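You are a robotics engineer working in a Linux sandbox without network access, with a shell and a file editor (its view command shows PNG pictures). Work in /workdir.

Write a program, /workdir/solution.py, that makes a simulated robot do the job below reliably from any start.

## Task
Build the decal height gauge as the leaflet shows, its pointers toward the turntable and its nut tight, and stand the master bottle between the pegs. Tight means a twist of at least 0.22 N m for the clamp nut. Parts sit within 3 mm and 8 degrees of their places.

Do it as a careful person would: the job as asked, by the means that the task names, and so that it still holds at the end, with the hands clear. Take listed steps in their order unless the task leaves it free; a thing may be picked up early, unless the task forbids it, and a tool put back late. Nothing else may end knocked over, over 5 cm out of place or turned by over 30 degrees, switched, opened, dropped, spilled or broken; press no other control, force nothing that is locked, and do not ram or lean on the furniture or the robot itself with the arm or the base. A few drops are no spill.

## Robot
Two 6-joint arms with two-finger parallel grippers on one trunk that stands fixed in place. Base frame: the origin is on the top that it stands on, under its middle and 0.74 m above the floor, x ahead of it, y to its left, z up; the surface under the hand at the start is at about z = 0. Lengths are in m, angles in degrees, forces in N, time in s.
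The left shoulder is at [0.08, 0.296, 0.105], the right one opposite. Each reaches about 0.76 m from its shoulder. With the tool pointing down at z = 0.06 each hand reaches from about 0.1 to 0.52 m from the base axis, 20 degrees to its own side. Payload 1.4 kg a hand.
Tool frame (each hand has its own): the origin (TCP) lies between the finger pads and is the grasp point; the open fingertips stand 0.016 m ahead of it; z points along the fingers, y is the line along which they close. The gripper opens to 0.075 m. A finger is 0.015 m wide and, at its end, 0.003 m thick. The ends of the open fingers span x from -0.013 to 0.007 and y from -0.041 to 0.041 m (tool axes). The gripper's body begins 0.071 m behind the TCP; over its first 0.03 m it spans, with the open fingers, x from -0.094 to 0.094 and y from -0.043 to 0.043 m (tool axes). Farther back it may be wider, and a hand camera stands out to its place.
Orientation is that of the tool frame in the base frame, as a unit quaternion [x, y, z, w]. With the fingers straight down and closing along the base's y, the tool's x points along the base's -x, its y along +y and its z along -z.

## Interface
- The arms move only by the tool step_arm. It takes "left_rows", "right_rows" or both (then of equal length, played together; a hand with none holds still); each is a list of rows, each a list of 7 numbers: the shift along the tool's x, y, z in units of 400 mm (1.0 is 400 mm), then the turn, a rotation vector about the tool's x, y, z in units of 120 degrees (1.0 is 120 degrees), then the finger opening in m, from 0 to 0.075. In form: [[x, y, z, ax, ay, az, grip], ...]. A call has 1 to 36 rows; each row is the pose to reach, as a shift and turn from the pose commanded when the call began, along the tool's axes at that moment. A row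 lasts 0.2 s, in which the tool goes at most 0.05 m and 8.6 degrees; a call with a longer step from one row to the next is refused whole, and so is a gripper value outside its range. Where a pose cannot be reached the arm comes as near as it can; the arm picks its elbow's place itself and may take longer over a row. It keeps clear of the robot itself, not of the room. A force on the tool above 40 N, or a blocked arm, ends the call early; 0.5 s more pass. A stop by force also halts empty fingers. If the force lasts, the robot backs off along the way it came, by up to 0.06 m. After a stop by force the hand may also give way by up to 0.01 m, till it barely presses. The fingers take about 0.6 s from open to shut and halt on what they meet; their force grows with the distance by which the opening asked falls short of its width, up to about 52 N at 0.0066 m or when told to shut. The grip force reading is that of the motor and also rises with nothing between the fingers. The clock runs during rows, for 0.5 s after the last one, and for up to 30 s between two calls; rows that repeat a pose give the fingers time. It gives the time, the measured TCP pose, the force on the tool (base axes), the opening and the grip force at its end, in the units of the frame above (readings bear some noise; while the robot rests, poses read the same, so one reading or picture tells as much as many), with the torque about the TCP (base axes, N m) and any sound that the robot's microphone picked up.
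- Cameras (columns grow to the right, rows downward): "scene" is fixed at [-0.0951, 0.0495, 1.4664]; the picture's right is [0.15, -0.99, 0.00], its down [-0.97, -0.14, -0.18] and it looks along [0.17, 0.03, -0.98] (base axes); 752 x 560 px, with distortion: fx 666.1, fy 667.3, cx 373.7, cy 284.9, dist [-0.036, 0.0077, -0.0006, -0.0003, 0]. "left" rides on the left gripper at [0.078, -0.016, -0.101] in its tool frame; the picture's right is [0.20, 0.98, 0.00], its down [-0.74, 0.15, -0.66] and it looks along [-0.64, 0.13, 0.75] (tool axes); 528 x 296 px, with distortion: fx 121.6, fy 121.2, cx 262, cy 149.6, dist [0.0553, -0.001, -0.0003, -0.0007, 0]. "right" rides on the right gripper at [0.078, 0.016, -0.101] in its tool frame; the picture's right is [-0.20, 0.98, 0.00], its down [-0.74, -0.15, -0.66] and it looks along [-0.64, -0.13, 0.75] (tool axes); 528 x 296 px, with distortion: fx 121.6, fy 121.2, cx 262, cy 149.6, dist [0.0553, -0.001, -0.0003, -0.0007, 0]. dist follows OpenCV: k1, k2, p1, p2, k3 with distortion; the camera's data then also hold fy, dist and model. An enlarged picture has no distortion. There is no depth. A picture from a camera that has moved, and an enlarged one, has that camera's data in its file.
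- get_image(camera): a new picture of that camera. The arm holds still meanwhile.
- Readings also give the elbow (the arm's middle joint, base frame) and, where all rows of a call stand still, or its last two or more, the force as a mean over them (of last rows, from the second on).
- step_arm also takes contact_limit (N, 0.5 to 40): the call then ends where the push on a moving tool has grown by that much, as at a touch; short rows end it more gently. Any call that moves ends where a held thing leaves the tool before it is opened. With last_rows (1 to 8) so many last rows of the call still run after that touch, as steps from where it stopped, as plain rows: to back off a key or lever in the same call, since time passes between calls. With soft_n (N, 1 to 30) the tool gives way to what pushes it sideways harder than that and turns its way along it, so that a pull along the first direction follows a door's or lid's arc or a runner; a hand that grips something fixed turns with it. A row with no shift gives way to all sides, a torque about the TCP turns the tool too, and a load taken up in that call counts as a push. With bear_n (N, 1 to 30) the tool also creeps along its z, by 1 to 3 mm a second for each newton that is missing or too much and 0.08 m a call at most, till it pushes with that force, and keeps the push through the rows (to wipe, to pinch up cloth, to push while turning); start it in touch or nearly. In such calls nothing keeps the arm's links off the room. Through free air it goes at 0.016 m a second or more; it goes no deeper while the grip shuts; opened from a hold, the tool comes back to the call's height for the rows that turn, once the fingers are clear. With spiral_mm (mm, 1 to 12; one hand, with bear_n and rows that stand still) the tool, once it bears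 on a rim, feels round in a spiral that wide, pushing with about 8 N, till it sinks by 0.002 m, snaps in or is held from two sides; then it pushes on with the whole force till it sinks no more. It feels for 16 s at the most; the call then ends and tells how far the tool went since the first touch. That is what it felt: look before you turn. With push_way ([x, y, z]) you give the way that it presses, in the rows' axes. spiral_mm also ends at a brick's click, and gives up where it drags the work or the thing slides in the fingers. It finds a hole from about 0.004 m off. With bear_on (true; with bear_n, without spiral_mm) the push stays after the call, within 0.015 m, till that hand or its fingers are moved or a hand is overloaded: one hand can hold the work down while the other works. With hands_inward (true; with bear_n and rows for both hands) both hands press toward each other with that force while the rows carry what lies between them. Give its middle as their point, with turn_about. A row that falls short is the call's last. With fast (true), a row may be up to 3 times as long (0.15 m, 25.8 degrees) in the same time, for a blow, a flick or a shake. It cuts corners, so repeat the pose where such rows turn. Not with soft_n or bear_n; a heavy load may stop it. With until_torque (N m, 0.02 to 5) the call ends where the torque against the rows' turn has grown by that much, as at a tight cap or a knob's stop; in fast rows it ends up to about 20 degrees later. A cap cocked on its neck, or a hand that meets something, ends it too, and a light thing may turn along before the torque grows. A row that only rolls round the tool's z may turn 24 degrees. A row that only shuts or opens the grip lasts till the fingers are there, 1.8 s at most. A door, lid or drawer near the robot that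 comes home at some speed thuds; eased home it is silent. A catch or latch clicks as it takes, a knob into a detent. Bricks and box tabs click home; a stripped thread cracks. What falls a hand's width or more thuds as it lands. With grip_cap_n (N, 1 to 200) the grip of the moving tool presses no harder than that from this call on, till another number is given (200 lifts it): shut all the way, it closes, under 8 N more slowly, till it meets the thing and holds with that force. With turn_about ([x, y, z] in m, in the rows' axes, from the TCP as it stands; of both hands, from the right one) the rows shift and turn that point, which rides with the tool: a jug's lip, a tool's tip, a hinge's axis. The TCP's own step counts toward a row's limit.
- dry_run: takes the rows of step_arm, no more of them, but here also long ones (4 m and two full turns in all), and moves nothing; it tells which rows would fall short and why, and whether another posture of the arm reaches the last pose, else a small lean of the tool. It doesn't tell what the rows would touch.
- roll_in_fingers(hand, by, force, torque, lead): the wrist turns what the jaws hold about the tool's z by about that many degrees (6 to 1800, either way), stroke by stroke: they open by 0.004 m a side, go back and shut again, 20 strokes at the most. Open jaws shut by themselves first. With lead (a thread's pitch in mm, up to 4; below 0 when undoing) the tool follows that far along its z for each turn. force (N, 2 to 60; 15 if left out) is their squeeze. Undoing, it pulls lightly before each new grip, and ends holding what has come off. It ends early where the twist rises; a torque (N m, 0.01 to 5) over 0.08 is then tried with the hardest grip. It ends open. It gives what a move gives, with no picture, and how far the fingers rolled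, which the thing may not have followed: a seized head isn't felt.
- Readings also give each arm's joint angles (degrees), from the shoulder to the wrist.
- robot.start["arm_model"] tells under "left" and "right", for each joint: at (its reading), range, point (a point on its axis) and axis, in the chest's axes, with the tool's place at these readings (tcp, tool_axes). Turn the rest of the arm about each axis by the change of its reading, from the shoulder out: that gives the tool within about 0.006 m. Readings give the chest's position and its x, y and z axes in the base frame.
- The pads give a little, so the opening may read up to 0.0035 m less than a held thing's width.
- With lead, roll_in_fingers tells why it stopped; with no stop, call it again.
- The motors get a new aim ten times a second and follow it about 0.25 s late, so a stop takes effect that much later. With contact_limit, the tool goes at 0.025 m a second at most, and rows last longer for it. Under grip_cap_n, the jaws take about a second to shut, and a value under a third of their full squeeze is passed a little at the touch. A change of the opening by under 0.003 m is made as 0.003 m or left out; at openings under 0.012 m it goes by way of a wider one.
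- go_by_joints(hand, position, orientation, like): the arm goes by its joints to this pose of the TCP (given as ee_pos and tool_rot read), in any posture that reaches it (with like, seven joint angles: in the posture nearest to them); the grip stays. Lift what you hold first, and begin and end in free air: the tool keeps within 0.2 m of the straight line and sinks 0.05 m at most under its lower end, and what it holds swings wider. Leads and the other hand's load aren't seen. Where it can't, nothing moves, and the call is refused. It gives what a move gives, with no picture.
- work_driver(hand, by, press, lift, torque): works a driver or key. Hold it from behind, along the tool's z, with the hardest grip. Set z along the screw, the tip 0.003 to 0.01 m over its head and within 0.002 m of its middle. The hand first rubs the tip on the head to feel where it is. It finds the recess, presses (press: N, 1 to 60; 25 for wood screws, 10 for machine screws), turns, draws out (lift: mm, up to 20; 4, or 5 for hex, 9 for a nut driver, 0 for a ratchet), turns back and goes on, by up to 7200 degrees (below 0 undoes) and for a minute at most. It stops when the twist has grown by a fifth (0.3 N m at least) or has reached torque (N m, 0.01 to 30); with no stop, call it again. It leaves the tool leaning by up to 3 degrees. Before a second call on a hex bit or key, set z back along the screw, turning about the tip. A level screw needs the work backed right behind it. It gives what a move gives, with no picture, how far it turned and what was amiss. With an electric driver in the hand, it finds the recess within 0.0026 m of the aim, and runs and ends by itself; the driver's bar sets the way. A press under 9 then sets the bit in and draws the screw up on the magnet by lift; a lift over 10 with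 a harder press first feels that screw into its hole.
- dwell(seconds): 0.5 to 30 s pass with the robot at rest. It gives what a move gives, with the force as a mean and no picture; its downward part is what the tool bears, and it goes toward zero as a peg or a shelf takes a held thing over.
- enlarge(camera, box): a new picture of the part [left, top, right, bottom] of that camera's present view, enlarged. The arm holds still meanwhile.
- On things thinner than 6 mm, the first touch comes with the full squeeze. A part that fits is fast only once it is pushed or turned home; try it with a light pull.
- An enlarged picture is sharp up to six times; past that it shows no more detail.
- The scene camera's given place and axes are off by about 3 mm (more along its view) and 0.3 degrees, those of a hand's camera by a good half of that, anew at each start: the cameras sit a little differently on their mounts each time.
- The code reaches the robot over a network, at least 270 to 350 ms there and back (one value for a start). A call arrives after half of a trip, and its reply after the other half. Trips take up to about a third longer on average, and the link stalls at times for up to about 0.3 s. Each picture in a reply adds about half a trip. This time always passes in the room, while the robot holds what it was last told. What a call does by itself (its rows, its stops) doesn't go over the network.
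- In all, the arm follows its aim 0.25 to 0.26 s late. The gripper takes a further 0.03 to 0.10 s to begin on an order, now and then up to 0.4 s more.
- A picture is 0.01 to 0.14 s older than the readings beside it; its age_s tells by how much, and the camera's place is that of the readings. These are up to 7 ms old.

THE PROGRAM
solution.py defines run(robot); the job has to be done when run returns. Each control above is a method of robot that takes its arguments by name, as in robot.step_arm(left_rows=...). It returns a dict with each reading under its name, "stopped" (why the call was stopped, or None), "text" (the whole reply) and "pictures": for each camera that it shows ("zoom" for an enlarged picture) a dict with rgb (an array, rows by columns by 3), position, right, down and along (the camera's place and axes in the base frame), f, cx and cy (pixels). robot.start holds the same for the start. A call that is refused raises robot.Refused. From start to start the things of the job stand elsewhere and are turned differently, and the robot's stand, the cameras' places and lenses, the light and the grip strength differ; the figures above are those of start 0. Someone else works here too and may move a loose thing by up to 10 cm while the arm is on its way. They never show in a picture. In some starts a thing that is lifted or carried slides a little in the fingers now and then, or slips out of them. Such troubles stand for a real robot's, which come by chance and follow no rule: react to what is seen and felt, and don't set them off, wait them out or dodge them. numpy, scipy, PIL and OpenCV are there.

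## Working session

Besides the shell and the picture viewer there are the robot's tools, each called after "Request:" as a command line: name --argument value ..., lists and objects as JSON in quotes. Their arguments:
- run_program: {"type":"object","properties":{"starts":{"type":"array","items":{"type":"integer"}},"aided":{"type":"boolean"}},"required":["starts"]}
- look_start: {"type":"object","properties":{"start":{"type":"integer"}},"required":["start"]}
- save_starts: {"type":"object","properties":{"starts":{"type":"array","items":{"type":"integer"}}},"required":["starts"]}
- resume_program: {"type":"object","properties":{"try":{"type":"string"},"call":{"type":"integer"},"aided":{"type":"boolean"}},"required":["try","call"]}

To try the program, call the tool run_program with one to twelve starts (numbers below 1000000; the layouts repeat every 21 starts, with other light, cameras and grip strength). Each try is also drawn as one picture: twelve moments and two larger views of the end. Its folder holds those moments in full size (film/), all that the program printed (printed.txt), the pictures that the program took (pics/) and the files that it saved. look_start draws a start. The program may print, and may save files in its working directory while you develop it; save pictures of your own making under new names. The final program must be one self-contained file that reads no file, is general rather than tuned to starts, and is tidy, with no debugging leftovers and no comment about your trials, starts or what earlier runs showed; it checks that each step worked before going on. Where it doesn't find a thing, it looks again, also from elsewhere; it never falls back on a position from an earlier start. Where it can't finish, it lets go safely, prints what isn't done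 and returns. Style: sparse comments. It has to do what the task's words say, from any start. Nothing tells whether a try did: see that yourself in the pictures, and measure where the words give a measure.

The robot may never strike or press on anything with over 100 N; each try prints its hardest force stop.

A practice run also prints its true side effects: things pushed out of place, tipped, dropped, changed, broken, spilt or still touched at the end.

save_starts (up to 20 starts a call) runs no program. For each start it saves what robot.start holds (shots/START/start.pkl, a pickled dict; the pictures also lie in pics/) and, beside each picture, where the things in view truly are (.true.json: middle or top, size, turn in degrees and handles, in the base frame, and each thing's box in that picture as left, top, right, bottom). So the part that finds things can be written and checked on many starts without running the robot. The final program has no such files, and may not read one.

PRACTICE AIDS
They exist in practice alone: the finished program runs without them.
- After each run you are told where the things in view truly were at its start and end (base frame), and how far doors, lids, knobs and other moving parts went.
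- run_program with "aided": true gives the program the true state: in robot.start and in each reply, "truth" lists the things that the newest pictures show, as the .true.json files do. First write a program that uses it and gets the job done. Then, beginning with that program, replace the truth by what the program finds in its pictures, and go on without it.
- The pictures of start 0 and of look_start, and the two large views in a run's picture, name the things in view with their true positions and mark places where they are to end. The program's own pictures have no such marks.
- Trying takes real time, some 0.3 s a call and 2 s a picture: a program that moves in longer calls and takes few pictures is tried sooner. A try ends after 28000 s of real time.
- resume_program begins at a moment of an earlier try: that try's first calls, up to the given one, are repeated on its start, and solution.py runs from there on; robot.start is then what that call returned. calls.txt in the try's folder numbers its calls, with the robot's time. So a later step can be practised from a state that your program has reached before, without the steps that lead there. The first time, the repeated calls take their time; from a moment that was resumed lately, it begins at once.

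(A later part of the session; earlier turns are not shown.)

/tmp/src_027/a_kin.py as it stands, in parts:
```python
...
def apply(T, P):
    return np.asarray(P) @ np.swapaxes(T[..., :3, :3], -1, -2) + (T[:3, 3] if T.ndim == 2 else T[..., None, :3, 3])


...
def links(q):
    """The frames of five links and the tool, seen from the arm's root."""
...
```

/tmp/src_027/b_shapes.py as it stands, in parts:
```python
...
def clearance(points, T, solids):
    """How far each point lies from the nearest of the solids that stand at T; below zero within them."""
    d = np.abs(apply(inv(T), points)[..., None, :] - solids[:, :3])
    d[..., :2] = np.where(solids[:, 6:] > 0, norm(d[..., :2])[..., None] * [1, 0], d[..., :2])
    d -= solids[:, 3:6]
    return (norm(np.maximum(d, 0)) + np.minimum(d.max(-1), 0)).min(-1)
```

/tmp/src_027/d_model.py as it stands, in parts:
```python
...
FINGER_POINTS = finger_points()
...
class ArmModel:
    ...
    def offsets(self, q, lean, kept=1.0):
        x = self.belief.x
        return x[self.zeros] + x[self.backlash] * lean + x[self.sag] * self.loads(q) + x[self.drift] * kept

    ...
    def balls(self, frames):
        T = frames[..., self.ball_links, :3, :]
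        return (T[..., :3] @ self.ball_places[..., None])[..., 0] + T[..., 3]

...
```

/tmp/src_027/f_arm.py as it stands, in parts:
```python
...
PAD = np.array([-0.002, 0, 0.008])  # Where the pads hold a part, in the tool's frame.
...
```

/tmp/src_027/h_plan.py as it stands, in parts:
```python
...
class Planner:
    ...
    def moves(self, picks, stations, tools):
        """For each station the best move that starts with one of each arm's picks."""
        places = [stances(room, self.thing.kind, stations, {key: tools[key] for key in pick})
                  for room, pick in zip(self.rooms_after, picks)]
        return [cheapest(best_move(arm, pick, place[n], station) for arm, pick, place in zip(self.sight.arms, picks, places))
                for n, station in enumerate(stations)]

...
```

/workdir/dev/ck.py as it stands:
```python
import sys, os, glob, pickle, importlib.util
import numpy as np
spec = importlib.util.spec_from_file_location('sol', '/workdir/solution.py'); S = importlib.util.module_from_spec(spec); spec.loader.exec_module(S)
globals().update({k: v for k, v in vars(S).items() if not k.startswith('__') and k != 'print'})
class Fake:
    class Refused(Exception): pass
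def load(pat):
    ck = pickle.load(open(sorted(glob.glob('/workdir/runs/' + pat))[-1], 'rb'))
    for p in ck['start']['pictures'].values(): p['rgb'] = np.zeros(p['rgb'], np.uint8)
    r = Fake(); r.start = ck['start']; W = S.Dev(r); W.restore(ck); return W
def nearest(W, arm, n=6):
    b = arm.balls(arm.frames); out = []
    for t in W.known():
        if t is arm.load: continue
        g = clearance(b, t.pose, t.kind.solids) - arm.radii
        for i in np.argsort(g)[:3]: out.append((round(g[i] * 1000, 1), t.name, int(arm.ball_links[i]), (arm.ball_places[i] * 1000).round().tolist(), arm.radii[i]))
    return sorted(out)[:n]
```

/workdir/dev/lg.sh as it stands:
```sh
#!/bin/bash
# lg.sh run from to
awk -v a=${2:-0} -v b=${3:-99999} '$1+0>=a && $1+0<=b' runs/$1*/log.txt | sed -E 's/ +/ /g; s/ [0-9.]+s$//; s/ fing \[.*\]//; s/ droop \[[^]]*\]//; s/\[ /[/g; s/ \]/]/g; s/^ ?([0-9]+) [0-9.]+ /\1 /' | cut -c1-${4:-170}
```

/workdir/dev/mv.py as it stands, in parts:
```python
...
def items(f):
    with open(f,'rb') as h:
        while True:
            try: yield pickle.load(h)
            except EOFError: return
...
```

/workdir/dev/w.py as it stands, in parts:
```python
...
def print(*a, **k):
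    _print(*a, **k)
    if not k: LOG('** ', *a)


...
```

View /tmp/v.png

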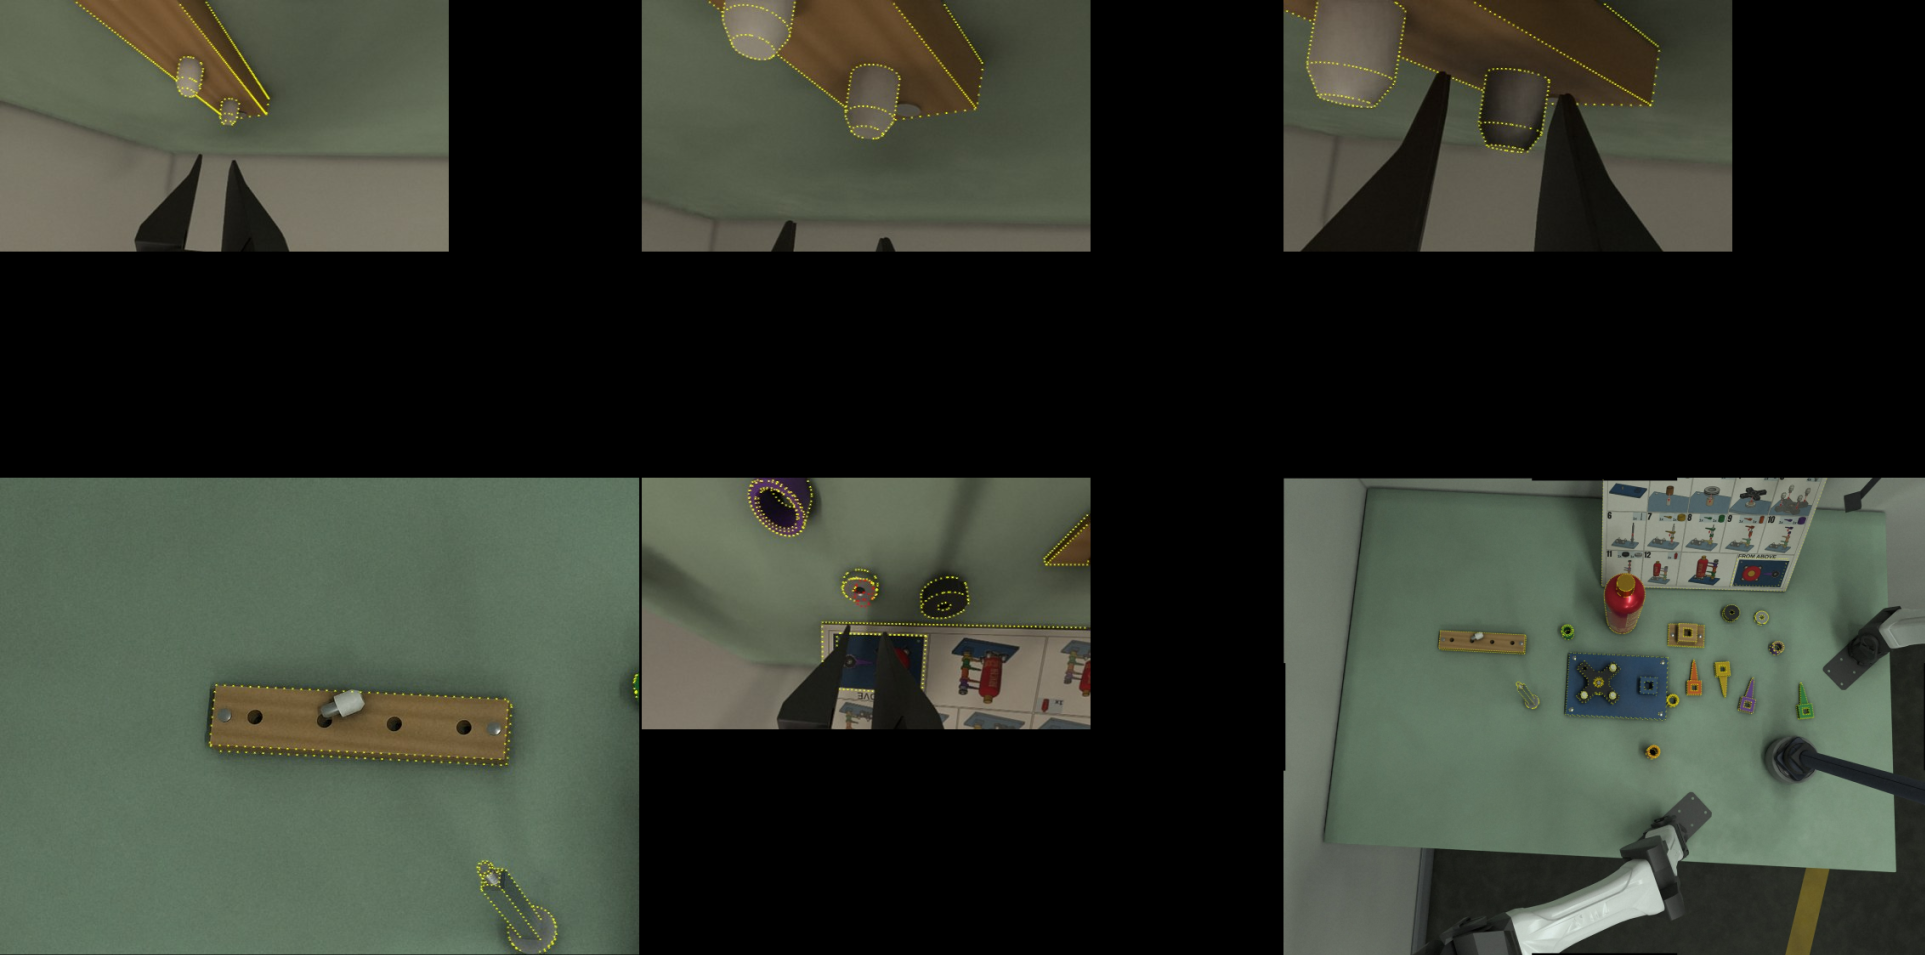

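```bash
cd /workdir/dev; cat mv.py; cat > near.py <<'E'
from ck import *
from mv import items
# near.py RUN ckglob call thing
run, ckg, n, name = sys.argv[1:5]; W = load(run + '/' + ckg); t = W.things[name]
for m in items('/workdir/runs/' + run + '/moves.pkl'):
    if m['n'] == int(n):
        a = W.arms[m['hand'] == 'right']
        for q in [m['q0'], *(m['aims'] + a.droop)][:int(sys.argv[5]) if len(sys.argv) > 5 else 99]:
            F = a.root.pose @ links(q + a.offsets(q, 0)); b = a.balls(F); g = clearance(b, t.pose, t.kind.solids) - a.radii
            f = FINGER_POINTS + [0, 0.006, 0]; f = apply(F[5], np.vstack([f, f * [1, -1, 1]]))
            print(apply(F[5], PAD) * 1000, f'ball {g.min() * 1000:.0f}', a.ball_links[g.argmin()], a.ball_places[g.argmin()] * 1000, f'finger {clearance(f, t.pose, t.kind.solids).min() * 1000:.0f}')
E
python near.py 027_start3 'ck_0161*' 175 'peg 4' 14; python near.py 027_start3 'ck_0161*' 174 'peg 4' 6
```

```text
import sys,pickle,glob,numpy as np
np.set_printoptions(precision=1,suppress=True,linewidth=200)
def items(f):
    with open(f,'rb') as h:
        while True:
            try: yield pickle.load(h)
            except EOFError: return
if __name__=='__main__':
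    for m in items(glob.glob('/workdir/runs/'+sys.argv[1])[0]+'/moves.pkl'):
        if int(sys.argv[2])<=m['n']<=int(sys.argv[3]):
            print(m['n'],m['hand'][0],len(m['aims']),'aim',np.degrees(m['aims'][-1]),'q-aim',np.degrees(m['q']-m['aims'][-1]),m['ok'],m['F'],round(m['pay'],1))
[694.9 368.8  57.9] ball 70 5 [ -1. -34. -71.] finger 35
[689.8 358.   65.1] ball 78 5 [ -1. -17. -71.] finger 33
[677.7 334.7  74.3] ball 90 5 [ -1.   0. -71.] finger 34
[657.5 303.4  85.4] ball 107 5 [ -1.  34. -71.] finger 47
[633.5 274.2  94.4] ball 127 5 [ -1.  34. -71.] finger 75
[606.3 247.2 101. ] ball 151 5 [ -1.  34. -71.] finger 108
[576.1 223.1 105.1] ball 178 5 [ -1.  34. -71.] finger 142
[543.5 202.  106.4] ball 207 5 [ -1.  34. -71.] finger 177
[509.2 184.2 104.8] ball 235 5 [ -1.  34. -71.] finger 211
[473.8 169.9 100.3] ball 263 5 [-18.  34. -71.] finger 243
[437.9 159.   92.9] ball 289 5 [-35.  34. -71.] finger 275
[412.2 153.3  85.8] ball 306 5 [-52.  34. -71.] finger 297
[399.5 151.   81.7] ball 315 5 [-52.  34. -71.] finger 308
[694.  369.   27.9] ball 41 5 [ -1. -34. -71.] finger 14
[693.8 372.   21.8] ball 37 5 [ -1. -34. -71.] finger 14
[693.7 371.9  29.7] ball 44 5 [ -1. -34. -71.] finger 18
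[695.8 368.   68.6] ball 78 5 [ -1. -34. -71.] finger 43
[695.4 367.9  76.4] ball 86 5 [ -1. -34. -71.] finger 48
[693.2 372.2  41.6] ball 56 5 [ -1. -34. -71.] finger 26
```

```bash
cd /workdir; dev/lg.sh 027_start6 0 9999 | grep "==\|\*\*\|!!\| pick\| pull" | cut -c1-170 | awk '{printf "%s | ", $0}' | sed 's/ slant 0//g; s/ short 0//g; s/ grip / g/g'; echo; echo;  dev/lg.sh 027_start6 480 580 200 | grep -v "see scene z2.[0-9] plate [0-9./]*$" | head -70
```

```text
33 == bush | 37 pick bush left g0 tilt 10 cost 0.2  | 62 == bearing | 65 pull bearing left cost 13.0 [-95.7 -29. -0.] | 80 pull bearing left cost 11.7 [-95.7 -28.9 -0.] | 95 pick bearing left g0 tilt 47 cost 2.2  | 117 == cross | 120 pull cross left cost 13.1 [-64.4 8.9 -0.] | 134 pick cross left g1 tilt 47 slant 28 cost 11.3  | 144 ** the fingers did not close on the cross | 148 pick cross left g1 tilt 47 slant 28 cost 13.2  | 172 == peg 1 | 175 pick peg 1 left g0 tilt 42 cost 0.8  | 201 == peg 2 | 204 pick peg 2 left g0 tilt 54 cost 1.5  | 229 == peg 3 | 232 pick peg 3 left g0 tilt 51 cost 1.1  | 260 == peg 4 | 263 pick column left g2 tilt 54 cost 1.6 relay | 298 pick peg 4 left g0 tilt 35 cost 0.5  | 317 == column | 319 pick column left g0 tilt 51 cost 1.4  | 343 == yellow spacer | 345 pick yellow spacer left g0 tilt 35 cost 4.1 short 98  | 363 !! step_arm None ['heard: thud'] | 366 == yellow pointer | 368 pick yellow pointer left g3 tilt 35 cost 7.5 short 70  | 387 == green spacer | 389 pick green spacer left g0 tilt 35 cost 2.7 short 65  | 408 == green pointer | 410 pick green pointer left g3 tilt 35 cost 6.2 short 30  | 417 pick green pointer left g3 tilt 35 cost 6.2 short 30  | 438 == orange spacer | 440 pick orange spacer left g0 tilt 47 cost 1.2  | 450 ** the fingers did not close on the orange spacer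 | 453 pick orange spacer left g0 tilt 35 cost 2.5 short 13  | 476 == orange pointer | 478 pick orange pointer left g0 tilt 0 cost 5.4 relay | 497 pick orange pointer right g0 tilt 47 cost 2.3  | 508 pick orange pointer right g0 tilt 47 cost 2.3  | 516 pick orange pointer right g0 tilt 47 cost 2.3  | 520 !! step_arm None ["right hand out of reach, approached as far as the arm can: row 1 (row 1: the arm would meet the robot's body; short by 0.005 m and 0.0 degrees)"] | 522 !! step_arm None ["right hand out of reach, approached as far as the arm can: row 3 (row 3: the arm would meet the robot's body; short by 0.003 m and 1.0 degrees)"] | 522 ** the hand met something beside the orange pointer | 527 pick orange pointer left g3 tilt 35 cost 5.1  | 535 pick orange pointer right g0 tilt 47 cost 4.0  | 545 pick orange pointer right g0 tilt 47 cost 3.8  | 556 pick orange pointer left g3 tilt 35 cost 4.5  | 565 pick orange pointer right g0 tilt 47 cost 3.7  | 586 pick orange pointer right g0 tilt 47 cost 3.8  | 597 pick orange pointer left g3 tilt 35 cost 5.0  | 605 pick orange pointer right g0 tilt 47 cost 3.7  | 626 pick orange pointer right g0 tilt 47 cost 3.7  | 649 pick orange pointer right g0 tilt 47 cost 3.7  | 673 pick orange pointer right g0 tilt 47 cost 3.7  | 683 pick orange pointer right g0 tilt 47 cost 4.5  | 687 ** Trouble('the orange pointer could not be fitted') | 

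480 see left z1.9 plate 0.68/0.4; orange pointer 0.86/1.0 e=[7. 2.9 0.]y0.9t0
481 see left z3.1 plate 0.67/0.2; orange pointer 0.90/1.0 e=[7. 2.9 0.]y0.9t0
482 glide err [0.6 1.2 0.1] 0.2 pay 0.0 F [0.3, -0.2, 0.6]
483 see left z3.2 plate 0.68/0.2; orange pointer 0.87/1.0 e=[7. 2.9 0.]y0.9t0
484 glide err [0.6 1. -0.4] 0.2 pay 0.0 F [0.2, 0.6, -0.9]
485 held gap 28.9 off [-0.8 0. -0.3] [0. -0.2 0.]
486 glide err [0.5 -0.2 -0.4] 0.1 pay 0.2 F [0.1, 1.3, -0.7]
487 travel left [-60.6 20.3 9.8 62.2 -2.3 -89.]
488 see left z1.7 orange pointer 0.83/0.8 e=[9.4 3.3 1.1]y0.6t1
489 glide err [0.7 -0.3 -0.5] 0.3 pay 0.2 F [1.1, -0.3, -0.2]
490 see left z3.0 orange pointer 0.87/0.8 e=[9.5 1.8 0.7]y1.0t1
491 sink to -1.5: from [1.2 -0.5 3.7] [0. -0.3 0.] got [-0.7 0.1 0.6] [-0.2 0.2 0.] True F [-0.1, -0.1, 0.6]
493 see left z2.6 orange pointer 0.89/1.0 e=[8.7 2.8 0.]y1.0t0
495 see scene z3.0 plate 0.81/0.5
496 planned in
497 travel left [11.4 5.5 -4.2 48.8 -1.4 -0.2]
497 pick orange pointer right grip 0 tilt 47 slant 0 cost 2.3 short 0 
498 travel right [78.5 -13.9 53.7 16.1 -32.4 37.2]
499 see right z1.7 plate 0.46/0.7; holder 0.08/0.6; orange pointer 0.42/1.0 e=[-0.5 8.8 -0.9]y-7.9t0; purple pointer 0.21/1.0; nut 0.31/1.0; bottle 0.16/0.8
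500 see right z2.8 plate 0.37/0.7; holder 0.12/0.6; peg 2 0.24/0.7; orange pointer 0.32/1.0 e=[-0.6 8.8 -0.9]y-8.0t0; nut 0.23/1.0
501 see scene z3.4 plate 0.87/0.1; orange pointer 0.28/0.8
502 see right z1.3 plate 0.51/0.7; leaflet 0.25/0.6; holder 0.09/0.6
503 see scene z4.0 plate 0.81/0.1
504 see right z1.3 plate 0.54/0.7; leaflet 0.23/0.6; holder 0.19/0.6
504 found nut [231. -128.6 20.] up -1.0
505 found bottle [527.1 131.2 0.] up 1.0
506 see scene z3.4 plate 0.85/0.4
506 found orange pointer [187.7 -31.6 0.] up 1.0
507 see scene z3.0 plate 0.86/0.4
508 planned in
508 pick orange pointer right grip 0 tilt 47 slant 0 cost 2.3 short 0 
509 travel right [79.7 -13.8 54. 12.4 -33.8 41.2]
510 see right z1.7 plate 0.38/0.8; holder 0.27/0.8; orange pointer 0.27/1.0 e=[8.1 3.2 0.]y0.5t0; bottle 0.16/0.9
511 see right z2.7 plate 0.22/0.8; holder 0.22/0.8; peg 2 0.03/0.7; orange pointer 0.17/1.0 e=[8.1 3.3 0.]y0.5t0
512 see scene z3.4 plate 0.84/0.4
513 see right z1.3 plate 0.36/0.8; holder 0.29/0.7
513 found orange pointer [184.2 -26.5 0.] up 1.0
514 found bottle [527.1 131.1 0.] up 1.0
515 see scene z3.0 plate 0.86/0.4; orange pointer 0.33/0.7
516 planned in
516 pick orange pointer right grip 0 tilt 47 slant 0 cost 2.3 short 0 
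517 travel right [81.6 -10.5 52.6 14.4 -37.2 48.1]
518 see right z1.7 plate 0.48/0.8; holder 0.07/0.6; yellow spacer 0.34/0.6; orange pointer 0.47/1.0 e=[4. 3.3 -0.7]y-2.8t0; bottle 0.08/0.6
519 see right z2.8 plate 0.39/0.8; holder 0.14/0.6; peg 2 0.23/0.7; orange pointer 0.34/1.0 e=[4.1 3.1 -0.7]y-2.7t0
520 !! step_arm None ["right hand out of reach, approached as far as the arm can: row 1 (row 1: the arm would meet the robot's body; short by 0.005 m and 0.0 degrees)"]
520 glide err [0.1 3.6 18.8] 1.1 pay 0.0 F [1.1, -3.9, 0.0]
521 see right z3.1 plate 0.40/0.8; holder 0.29/0.7; peg 2 0.20/0.7; yellow spacer 0.29/0.6; orange pointer 0.43/1.0 e=[2.9 2.6 -1.]y-3.2t0
522 !! step_arm None ["right hand out of reach, approached as far as the arm can: row 3 (row 3: the arm would meet the robot's body; short by 0.003 m and 1.0 degrees)"]
522 glide err [0.8 3.4 21.7] 0.4 pay 0.0 F [1.2, -1.2, 0.9]
522 ** the hand met something beside the orange pointer
524 see scene z3.0 plate 0.88/0.4; nut 0.05/0.7
525 planned in
527 travel right [-3. -23.2 -4.5 52.6 -0.6 3.5]
527 pick orange pointer left grip 3 tilt 35 slant 0 cost 5.1 short 0 
529 travel left [-70. -3.5 42.1 19.9 0.1 -3.7]
530 see left z1.8 plate 0.80/0.0; orange pointer 0.90/1.0 e=[9. 1.6 -0.7]y0.7t0; nut 0.21/1.0
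531 see left z2.9 orange pointer 0.92/1.0 e=[8.8 2.1 -0.6]y0.7t0
532 see scene z4.0 plate 0.80/0.1
532 found nut [241.1 -112.2 0.] up 1.0
533 see scene z3.0 plate 0.87/0.5
534 planned in
535 travel left [12.8 -21.1 0.5 81. -0.9 -0.2]
535 pick orange pointer right grip 0 tilt 47 slant 0 cost 4.0 short 0 
536 travel right [79. -14.4 54.5 12.2 -32.9 41.4]
537 see right z1.7 plate 0.41/0.8; holder 0.27/0.7; orange pointer 0.21/1.0 e=[8.4 2.9 -0.3]y0.7t0; nut 0.30/1.0; bottle 0.06/0.9
538 see right z2.7 plate 0.35/0.8; holder 0.23/0.7; peg 2 0.38/0.7; orange pointer 0.12/1.0 e=[8.4 2.8 -0.3]y0.7t0; nut 0.20/1.0
539 see scene z3.4 plate 0.86/0.4
539 found orange pointer [188. -31.8 0.] up 1.0
540 see scene z4.0 plate 0.82/0.1
541 see right z1.3 plate 0.41/0.8; leaflet 0.28/0.6; holder 0.27/0.7; orange pointer 0.11/1.0
```

```bash
cd /workdir; dev/lg.sh 027_start8 376 412 170 | grep -v "see scene"; echo; dev/lg.sh 027_start8 755 999 250 | grep -v "see scene" | head -24
```

```text
376 held gap 12.5 off [-0.1 0. -0.7] [-0. 0. 0.]
377 glide err [-0.2 0.6 -0.2] 0.2 pay 0.2 F [0.5, 0.2, -0.4]
378 travel left [-17.8 -16.5 39.5 75.4 -4.5 -18.2]
379 see left z1.9 plate 0.82/0.7; cross 0.64/0.5 e=[-0.7 3.8 0.]y0.2t0; peg 2 0.83/0.8 e=[-1. 4.5 0.4]t1
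380 glide err [-0.1 -0.3 -0.2] 0.2 pay 0.2 F [1.6, -0.3, -0.3]
381 see left z6.0 plate 0.72/0.0; cross 0.59/0.4 e=[-0.7 3.8 -0.]y0.1t0; peg 2 0.68/0.8 e=[-1.6 4.2 1.4]t0
382 sink to 5.0: from [0.4 -0.6 15.3] [-0. 0.1 -0.1] got [-0.6 -0.5 4.8] [-0.1 -0.1 0.] True F [-0.5, 0.1, -0.6]
383 sink to -1.5: from [-0.6 -0.5 4.8] [-0.1 -0.1 0.] got [-1.2 -0.8 -0.3] [-0.1 0. 0.1] True F [-2.2, 1.3, 1.3]
384 see left z3.1 plate 0.86/0.2; cross 0.57/0.5 e=[-0.8 4.8 1.9]y0.3t3
386 see left z5.1 plate 0.95/0.0; peg 2 0.79/1.0 e=[0. 4.1 1.6]t3
388 see left z5.9 plate 0.94/0.0; peg 2 0.89/1.0 e=[-1.4 4. 3.1]t0
388 ** the peg 2 is not on its seat
391 planned in
392 travel left [-0.8 -22.3 12.2 31.5 -1.4 -1.2]
392 pick peg 2 right grip 0 tilt 35 slant 0 cost 1.2 short 0 
393 travel right [77.9 40.3 -29.7 46.2 4.5 -5.]
394 see right z1.9 plate 0.82/0.4; peg 2 0.90/0.8 e=[-0.5 4.2 0.4]t0
395 see right z5.4 plate 0.75/0.1; peg 2 0.90/0.8 e=[-0.6 4.2 0.3]t0
396 glide err [0.2 0.2 1.1] 0.1 pay 0.0 F [-0.7, -0.3, -0.5]
397 see right z6.0 plate 0.74/0.1; peg 2 0.83/0.7 e=[-0.6 4.2 0.1]t0
398 glide err [0.3 0.5 -1.2] 0.1 pay 0.0 F [0.2, -1.1, -0.6]
399 held gap 12.5 off [-0.3 -0. -1.] [0. -0. -0.]
400 glide err [0.5 1.7 2.6] 0.5 pay 0.1 F [-0.9, -4.3, -3.2]
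401 travel right [78.1 42. -30.8 44.7 3.5 -6.]
402 see right z1.6 plate 0.80/0.4; cross 0.73/1.0 e=[-1.7 3.8 -0.1]y0.8t0; peg 2 0.55/0.8 e=[-1.5 4.6 0.7]t1
403 glide err [-0.2 0.1 -0.4] 0.1 pay 0.1 F [-0.1, -0.4, -1.0]
404 see right z6.0 plate 0.77/0.1; cross 0.61/0.7 e=[-0.7 3.8 -0.1]y0.8t0; peg 2 0.71/0.8 e=[-1.3 4.2 0.1]t0
405 sink to 5.0: from [0.4 -0.3 14.1] [0.2 -0.1 0.2] got [-0.2 0.4 5.] [0.1 -0. 0.] True F [0.2, -1.7, -0.5]
406 sink to -1.5: from [-0.2 0.4 5.] [0.1 -0. 0.] got [-0.2 0.5 0.1] [-0. -0. -0.1] True F [-0.9, 0.0, 0.7]
407 see right z3.3 plate 0.74/0.2; cross 0.67/0.8 e=[-0.8 4.7 -0.1]y0.5t0
409 see right z3.3 plate 0.72/0.2; cross 0.67/0.8 e=[-0.7 4.7 -0.1]y0.8t0
412 see right z5.0 plate 0.81/0.1; peg 2 0.74/0.7 e=[-0.9 3.6 0.1]t0

755 glide err [-0.4 0.8 -2.3] 0.3 pay 0.0 F [-0.7, 0.4, -1.0]
756 see left z5.1 nut 0.77/1.0
757 glide err [-0.4 0.3 0.1] 0.1 pay 0.0 F [0.2, 0.6, -0.1]
758 held gap 34.8 off [-0.3 0. 0.4] [-0. 0. -0.]
759 glide err [-0. -0.1 0.1] 0.1 pay 0.2 F [-0.4, 0.2, -0.4]
760 travel left [-47.8 -32.3 6.6 77.9 0.8 -4.]
761 see left z1.6 plate 0.93/0.0; column 0.65/0.1 e=[-0.8 4.7 0.3]y-0.4t0; nut 0.74/1.0
762 glide err [-1. 0.2 0.4] 0.2 pay 0.2 F [1.4, 0.8, -1.4]
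763 see left z4.9 column 0.72/0.1 e=[-0.8 4.7 0.3]y-0.4t0; nut 0.75/1.0
764 sink to 2.0: from [-1.1 0.5 12.3] [0.1 0.1 -0.2] got [-0.5 -0.1 3.3] [-0.1 -0.2 0.1] True F [0.3, -0.3, 0.1]
765 sink to -1.5: from [-0.5 -0.1 3.3] [-0.1 -0.2 0.1] got [-1.1 1.3 0.7] [-0.2 -0.1 0.1] True F [-0.7, -0.4, 0.0]
767 see left z4.2 nut 0.77/1.0
769 see left z4.2 nut 0.63/1.0
769 == clamp
770 !! step_arm None ['right hand out of reach, approached as far as the arm can: row 22 (row 22: the arm would meet the other arm; short by 0.009 m and 1.0 degrees)']
770 ** the right arm was stopped on its way
771 !! step_arm None ['right hand out of reach, approached as far as the arm can: row 5 (row 5: the arm would meet the other arm; short by 0.008 m and 2.0 degrees)']
771 ** the right arm was stopped on its way
772 !! step_arm None ['right hand out of reach, approached as far as the arm can: row 3 (row 3: the arm would meet the other arm; short by 0.007 m and 0.0 degrees)']
772 ** the right arm was stopped on its way
772 Traceback (most recent call last):
772 ** Trouble('the nut could not be tightened')
773 !! step_arm stopped in row 24 (left hand): the arm was blocked (hand on the other arm); the commanded pose is now the measured one ['left hand out of reach, approached as far as the arm can: row 23 (row 23: the arm would meet the other arm; short
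775 travel left [-0.9 -18. 15.1 30.2 -0.3 -0.7]
```

```bash
cd /workdir; dev/lg.sh 027_start10 0 9999 | grep "==\|\*\*\|!!\| pick\| pull" | cut -c1-130 | awk '{printf "%s | ", $0}' | sed 's/ slant 0//g; s/ short 0//g; s/ grip / g/g; s/[0-9]* == [a-z 0-9]* | //g'; echo; dev/lg.sh 027_start10 108 140 190 | grep -v "see scene" | head -32
```

```text
98 pick bush left g0 tilt 47 cost 1.5  | 124 pick bottle left g0 tilt 54 cost 1.3 relay | 163 ** the bottle does not go home | 176 pick bearing left g0 tilt 47 cost 2.2  | 209 pick cross left g0 tilt 35 cost 1.0  | 241 pick peg 1 left g0 tilt 45 cost 0.9  | 267 pick peg 2 left g0 tilt 61 slant 33 cost 7.1  | 306 pick peg 3 left g0 tilt 35 cost 0.5  | 330 pick peg 4 left g0 tilt 42 cost 0.7  | 354 pick column left g2 tilt 15 cost 4.0  | 384 pick yellow spacer right g0 tilt 47 cost 4.2 short 83  | 408 pick yellow pointer left g3 tilt 28 cost 7.3 short 79  | 433 pick green spacer left g0 tilt 35 cost 2.7 short 65  | 458 pick green pointer left g3 tilt 35 cost 5.8 short 31  | 484 pick orange spacer right g0 tilt 54 cost 1.8  | 510 pick orange pointer left g3 tilt 28 cost 4.6  | 534 pick purple spacer right g0 tilt 47 cost 2.9  | 556 pick purple pointer left g3 tilt 35 cost 5.1  | 581 pick washer left g0 tilt 28 cost 0.4  | 603 pick nut left g0 tilt 28 cost 0.3  | 684 !! step_arm stopped in row 11 (left hand): the torque grew by the amount asked; the commanded pose is now the measured one [] | 692 ** nut tightened; the motors read 0.66 N m | 693 pick bottle left g0 tilt 51 cost 1.1  | 704 !! step_arm stopped in row 12 (left hand): the held thing left the tool; the commanded pose is now the measured one [] | 704 ** the bottle did not come up | 721 pick bottle left g0 tilt 90 cost 1.9  | 729 !! step_arm stopped in row 14 (left hand):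 the held thing left the tool; the commanded pose is now the measured one [] | 729 ** the bottle did not come up | 746 pick bottle right g0 tilt 90 cost 2.2  | 756 !! step_arm stopped in row 28 (right hand): the arm was blocked; the commanded pose is now the measured one [] | 756 ** the bottle did not come up | 757 !! step_arm stopped in row 25 (right hand): the arm was blocked; the commanded pose is now the measured one [] | 770 pick bottle left g0 tilt 35 cost 1.1  | 794 ** DONE | 
108 see left z1.5 plate 0.42/0.3; bush 0.86/0.8 e=[-3.4 -0.3 2.2]t1
109 glide err [0.6 0.5 1.] 0.3 pay 0.2 F [0.3, -0.4, 0.6]
110 see left z5.8 plate 0.13/0.1; bush 0.83/0.8 e=[-1.2 -0.7 2.5]t0; peg 3 0.12/0.7
111 glide err [-0.5 0.6 -0.8] 0.1 pay 0.2 F [-0.5, -0.4, -1.4]
112 see left z5.8 plate 0.84/0.1; bush 0.89/0.8 e=[-2.5 0.4 0.9]t0
113 glide err [-0.3 -0.2 0.4] 0.0 pay 0.2 F [-1.2, 1.5, -1.3]
114 see left z5.8 plate 0.83/0.1; bush 0.84/0.8 e=[-2.3 0. 0.4]t0
115 sink to 16.0: from [-0.6 -0.8 25.9] [-0. -0. -0.2] got [0.5 0.3 15.4] [0.2 0. 0.] True F [0.0, -0.2, 0.0]
116 sink to -1.5: from [0.5 0.3 15.4] [0.2 0. 0.] got [1.1 0.1 0.5] [0.2 -0.4 0.1] True F [-1.4, 0.6, -0.3]
118 see left z4.8 plate 0.86/0.1; bush 0.94/0.9 e=[-3.6 0.2 0.5]t0
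120 see left z4.7 plate 0.89/0.1; bush 0.87/1.0 e=[-3.4 0.1 0.7]t0
120 == bearing
121 found peg 3 [597.2 273.7 3.] up 1.0
124 planned in
124 pick bottle left grip 0 tilt 54 slant 0 cost 1.3 short 0 relay
125 travel left [-13.7 21.7 -23.4 35.4 -0.6 2.7]
126 see left z1.6 bottle 0.86/0.5
127 see left z2.6 bottle 0.77/0.4
128 glide err [-0.7 -1.2 -2.9] 0.3 pay 0.0 F [-2.0, 0.0, -1.3]
129 see left z3.2 bottle 0.75/0.3
130 glide err [-0.5 -1.2 0.7] 0.2 pay 0.0 F [-2.4, 1.1, -0.9]
131 glide err [0.3 -1.4 -1.6] 0.3 pay 0.0 F [1.3, -1.0, -0.1]
132 glide err [-0.8 -1.1 0.6] 0.2 pay 0.0 F [1.2, -0.6, 0.6]
133 held gap 33.9 off [0.3 0. 0.7] [0. -0.1 -0.]
134 glide err [-0.4 -0.7 -3.2] 0.5 pay 4.1 F [0.6, 0.1, -3.8]
136 travel left [-131.9 -27.2 22.5 37.9 -1.2 4.9]
137 see left z1.3 bottle 0.81/0.6
138 glide err [0.3 0.6 0.6] 0.2 pay 4.3 F [-0.2, 0.2, -5.2]
139 see left z1.3 bottle 0.83/0.6
```

```bash
cd /workdir; wc -l src/*.py; ls runs | tail -30; cat build.py
```

```text
   142 src/a_kin.py
   179 src/b_shapes.py
   300 src/c_vision.py
   203 src/d_model.py
   229 src/e_sight.py
   166 src/f_arm.py
   146 src/g_room.py
   188 src/h_plan.py
   175 src/i_job.py
   329 src/j_build.py
   134 src/k_nut.py
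  2191 total
012_start42
012_start63
012_start84
013_start13
014_start13
015_start13
015_start34
016_start13
017_start13
018_start13
019_start13
020_start13
020_start34
021_start13
022_start13
023_start13
024_start13
025_start0
025_start1
025_start3
025_start7
026_start13
027_start10
027_start11
027_start18
027_start2
027_start3
027_start5
027_start6
027_start8
import glob,sys
parts=[]
for f in sorted(glob.glob('/workdir/src/[a-z]_*.py'))+sys.argv[1:]:
    s=open(f).read()
    if '# ---\n' in s: s=s.split('# ---\n',1)[1]
    parts.append(s.strip('\n'))
open('/workdir/solution.py','w').write('\n\n\n'.join(parts)+'\n')
```

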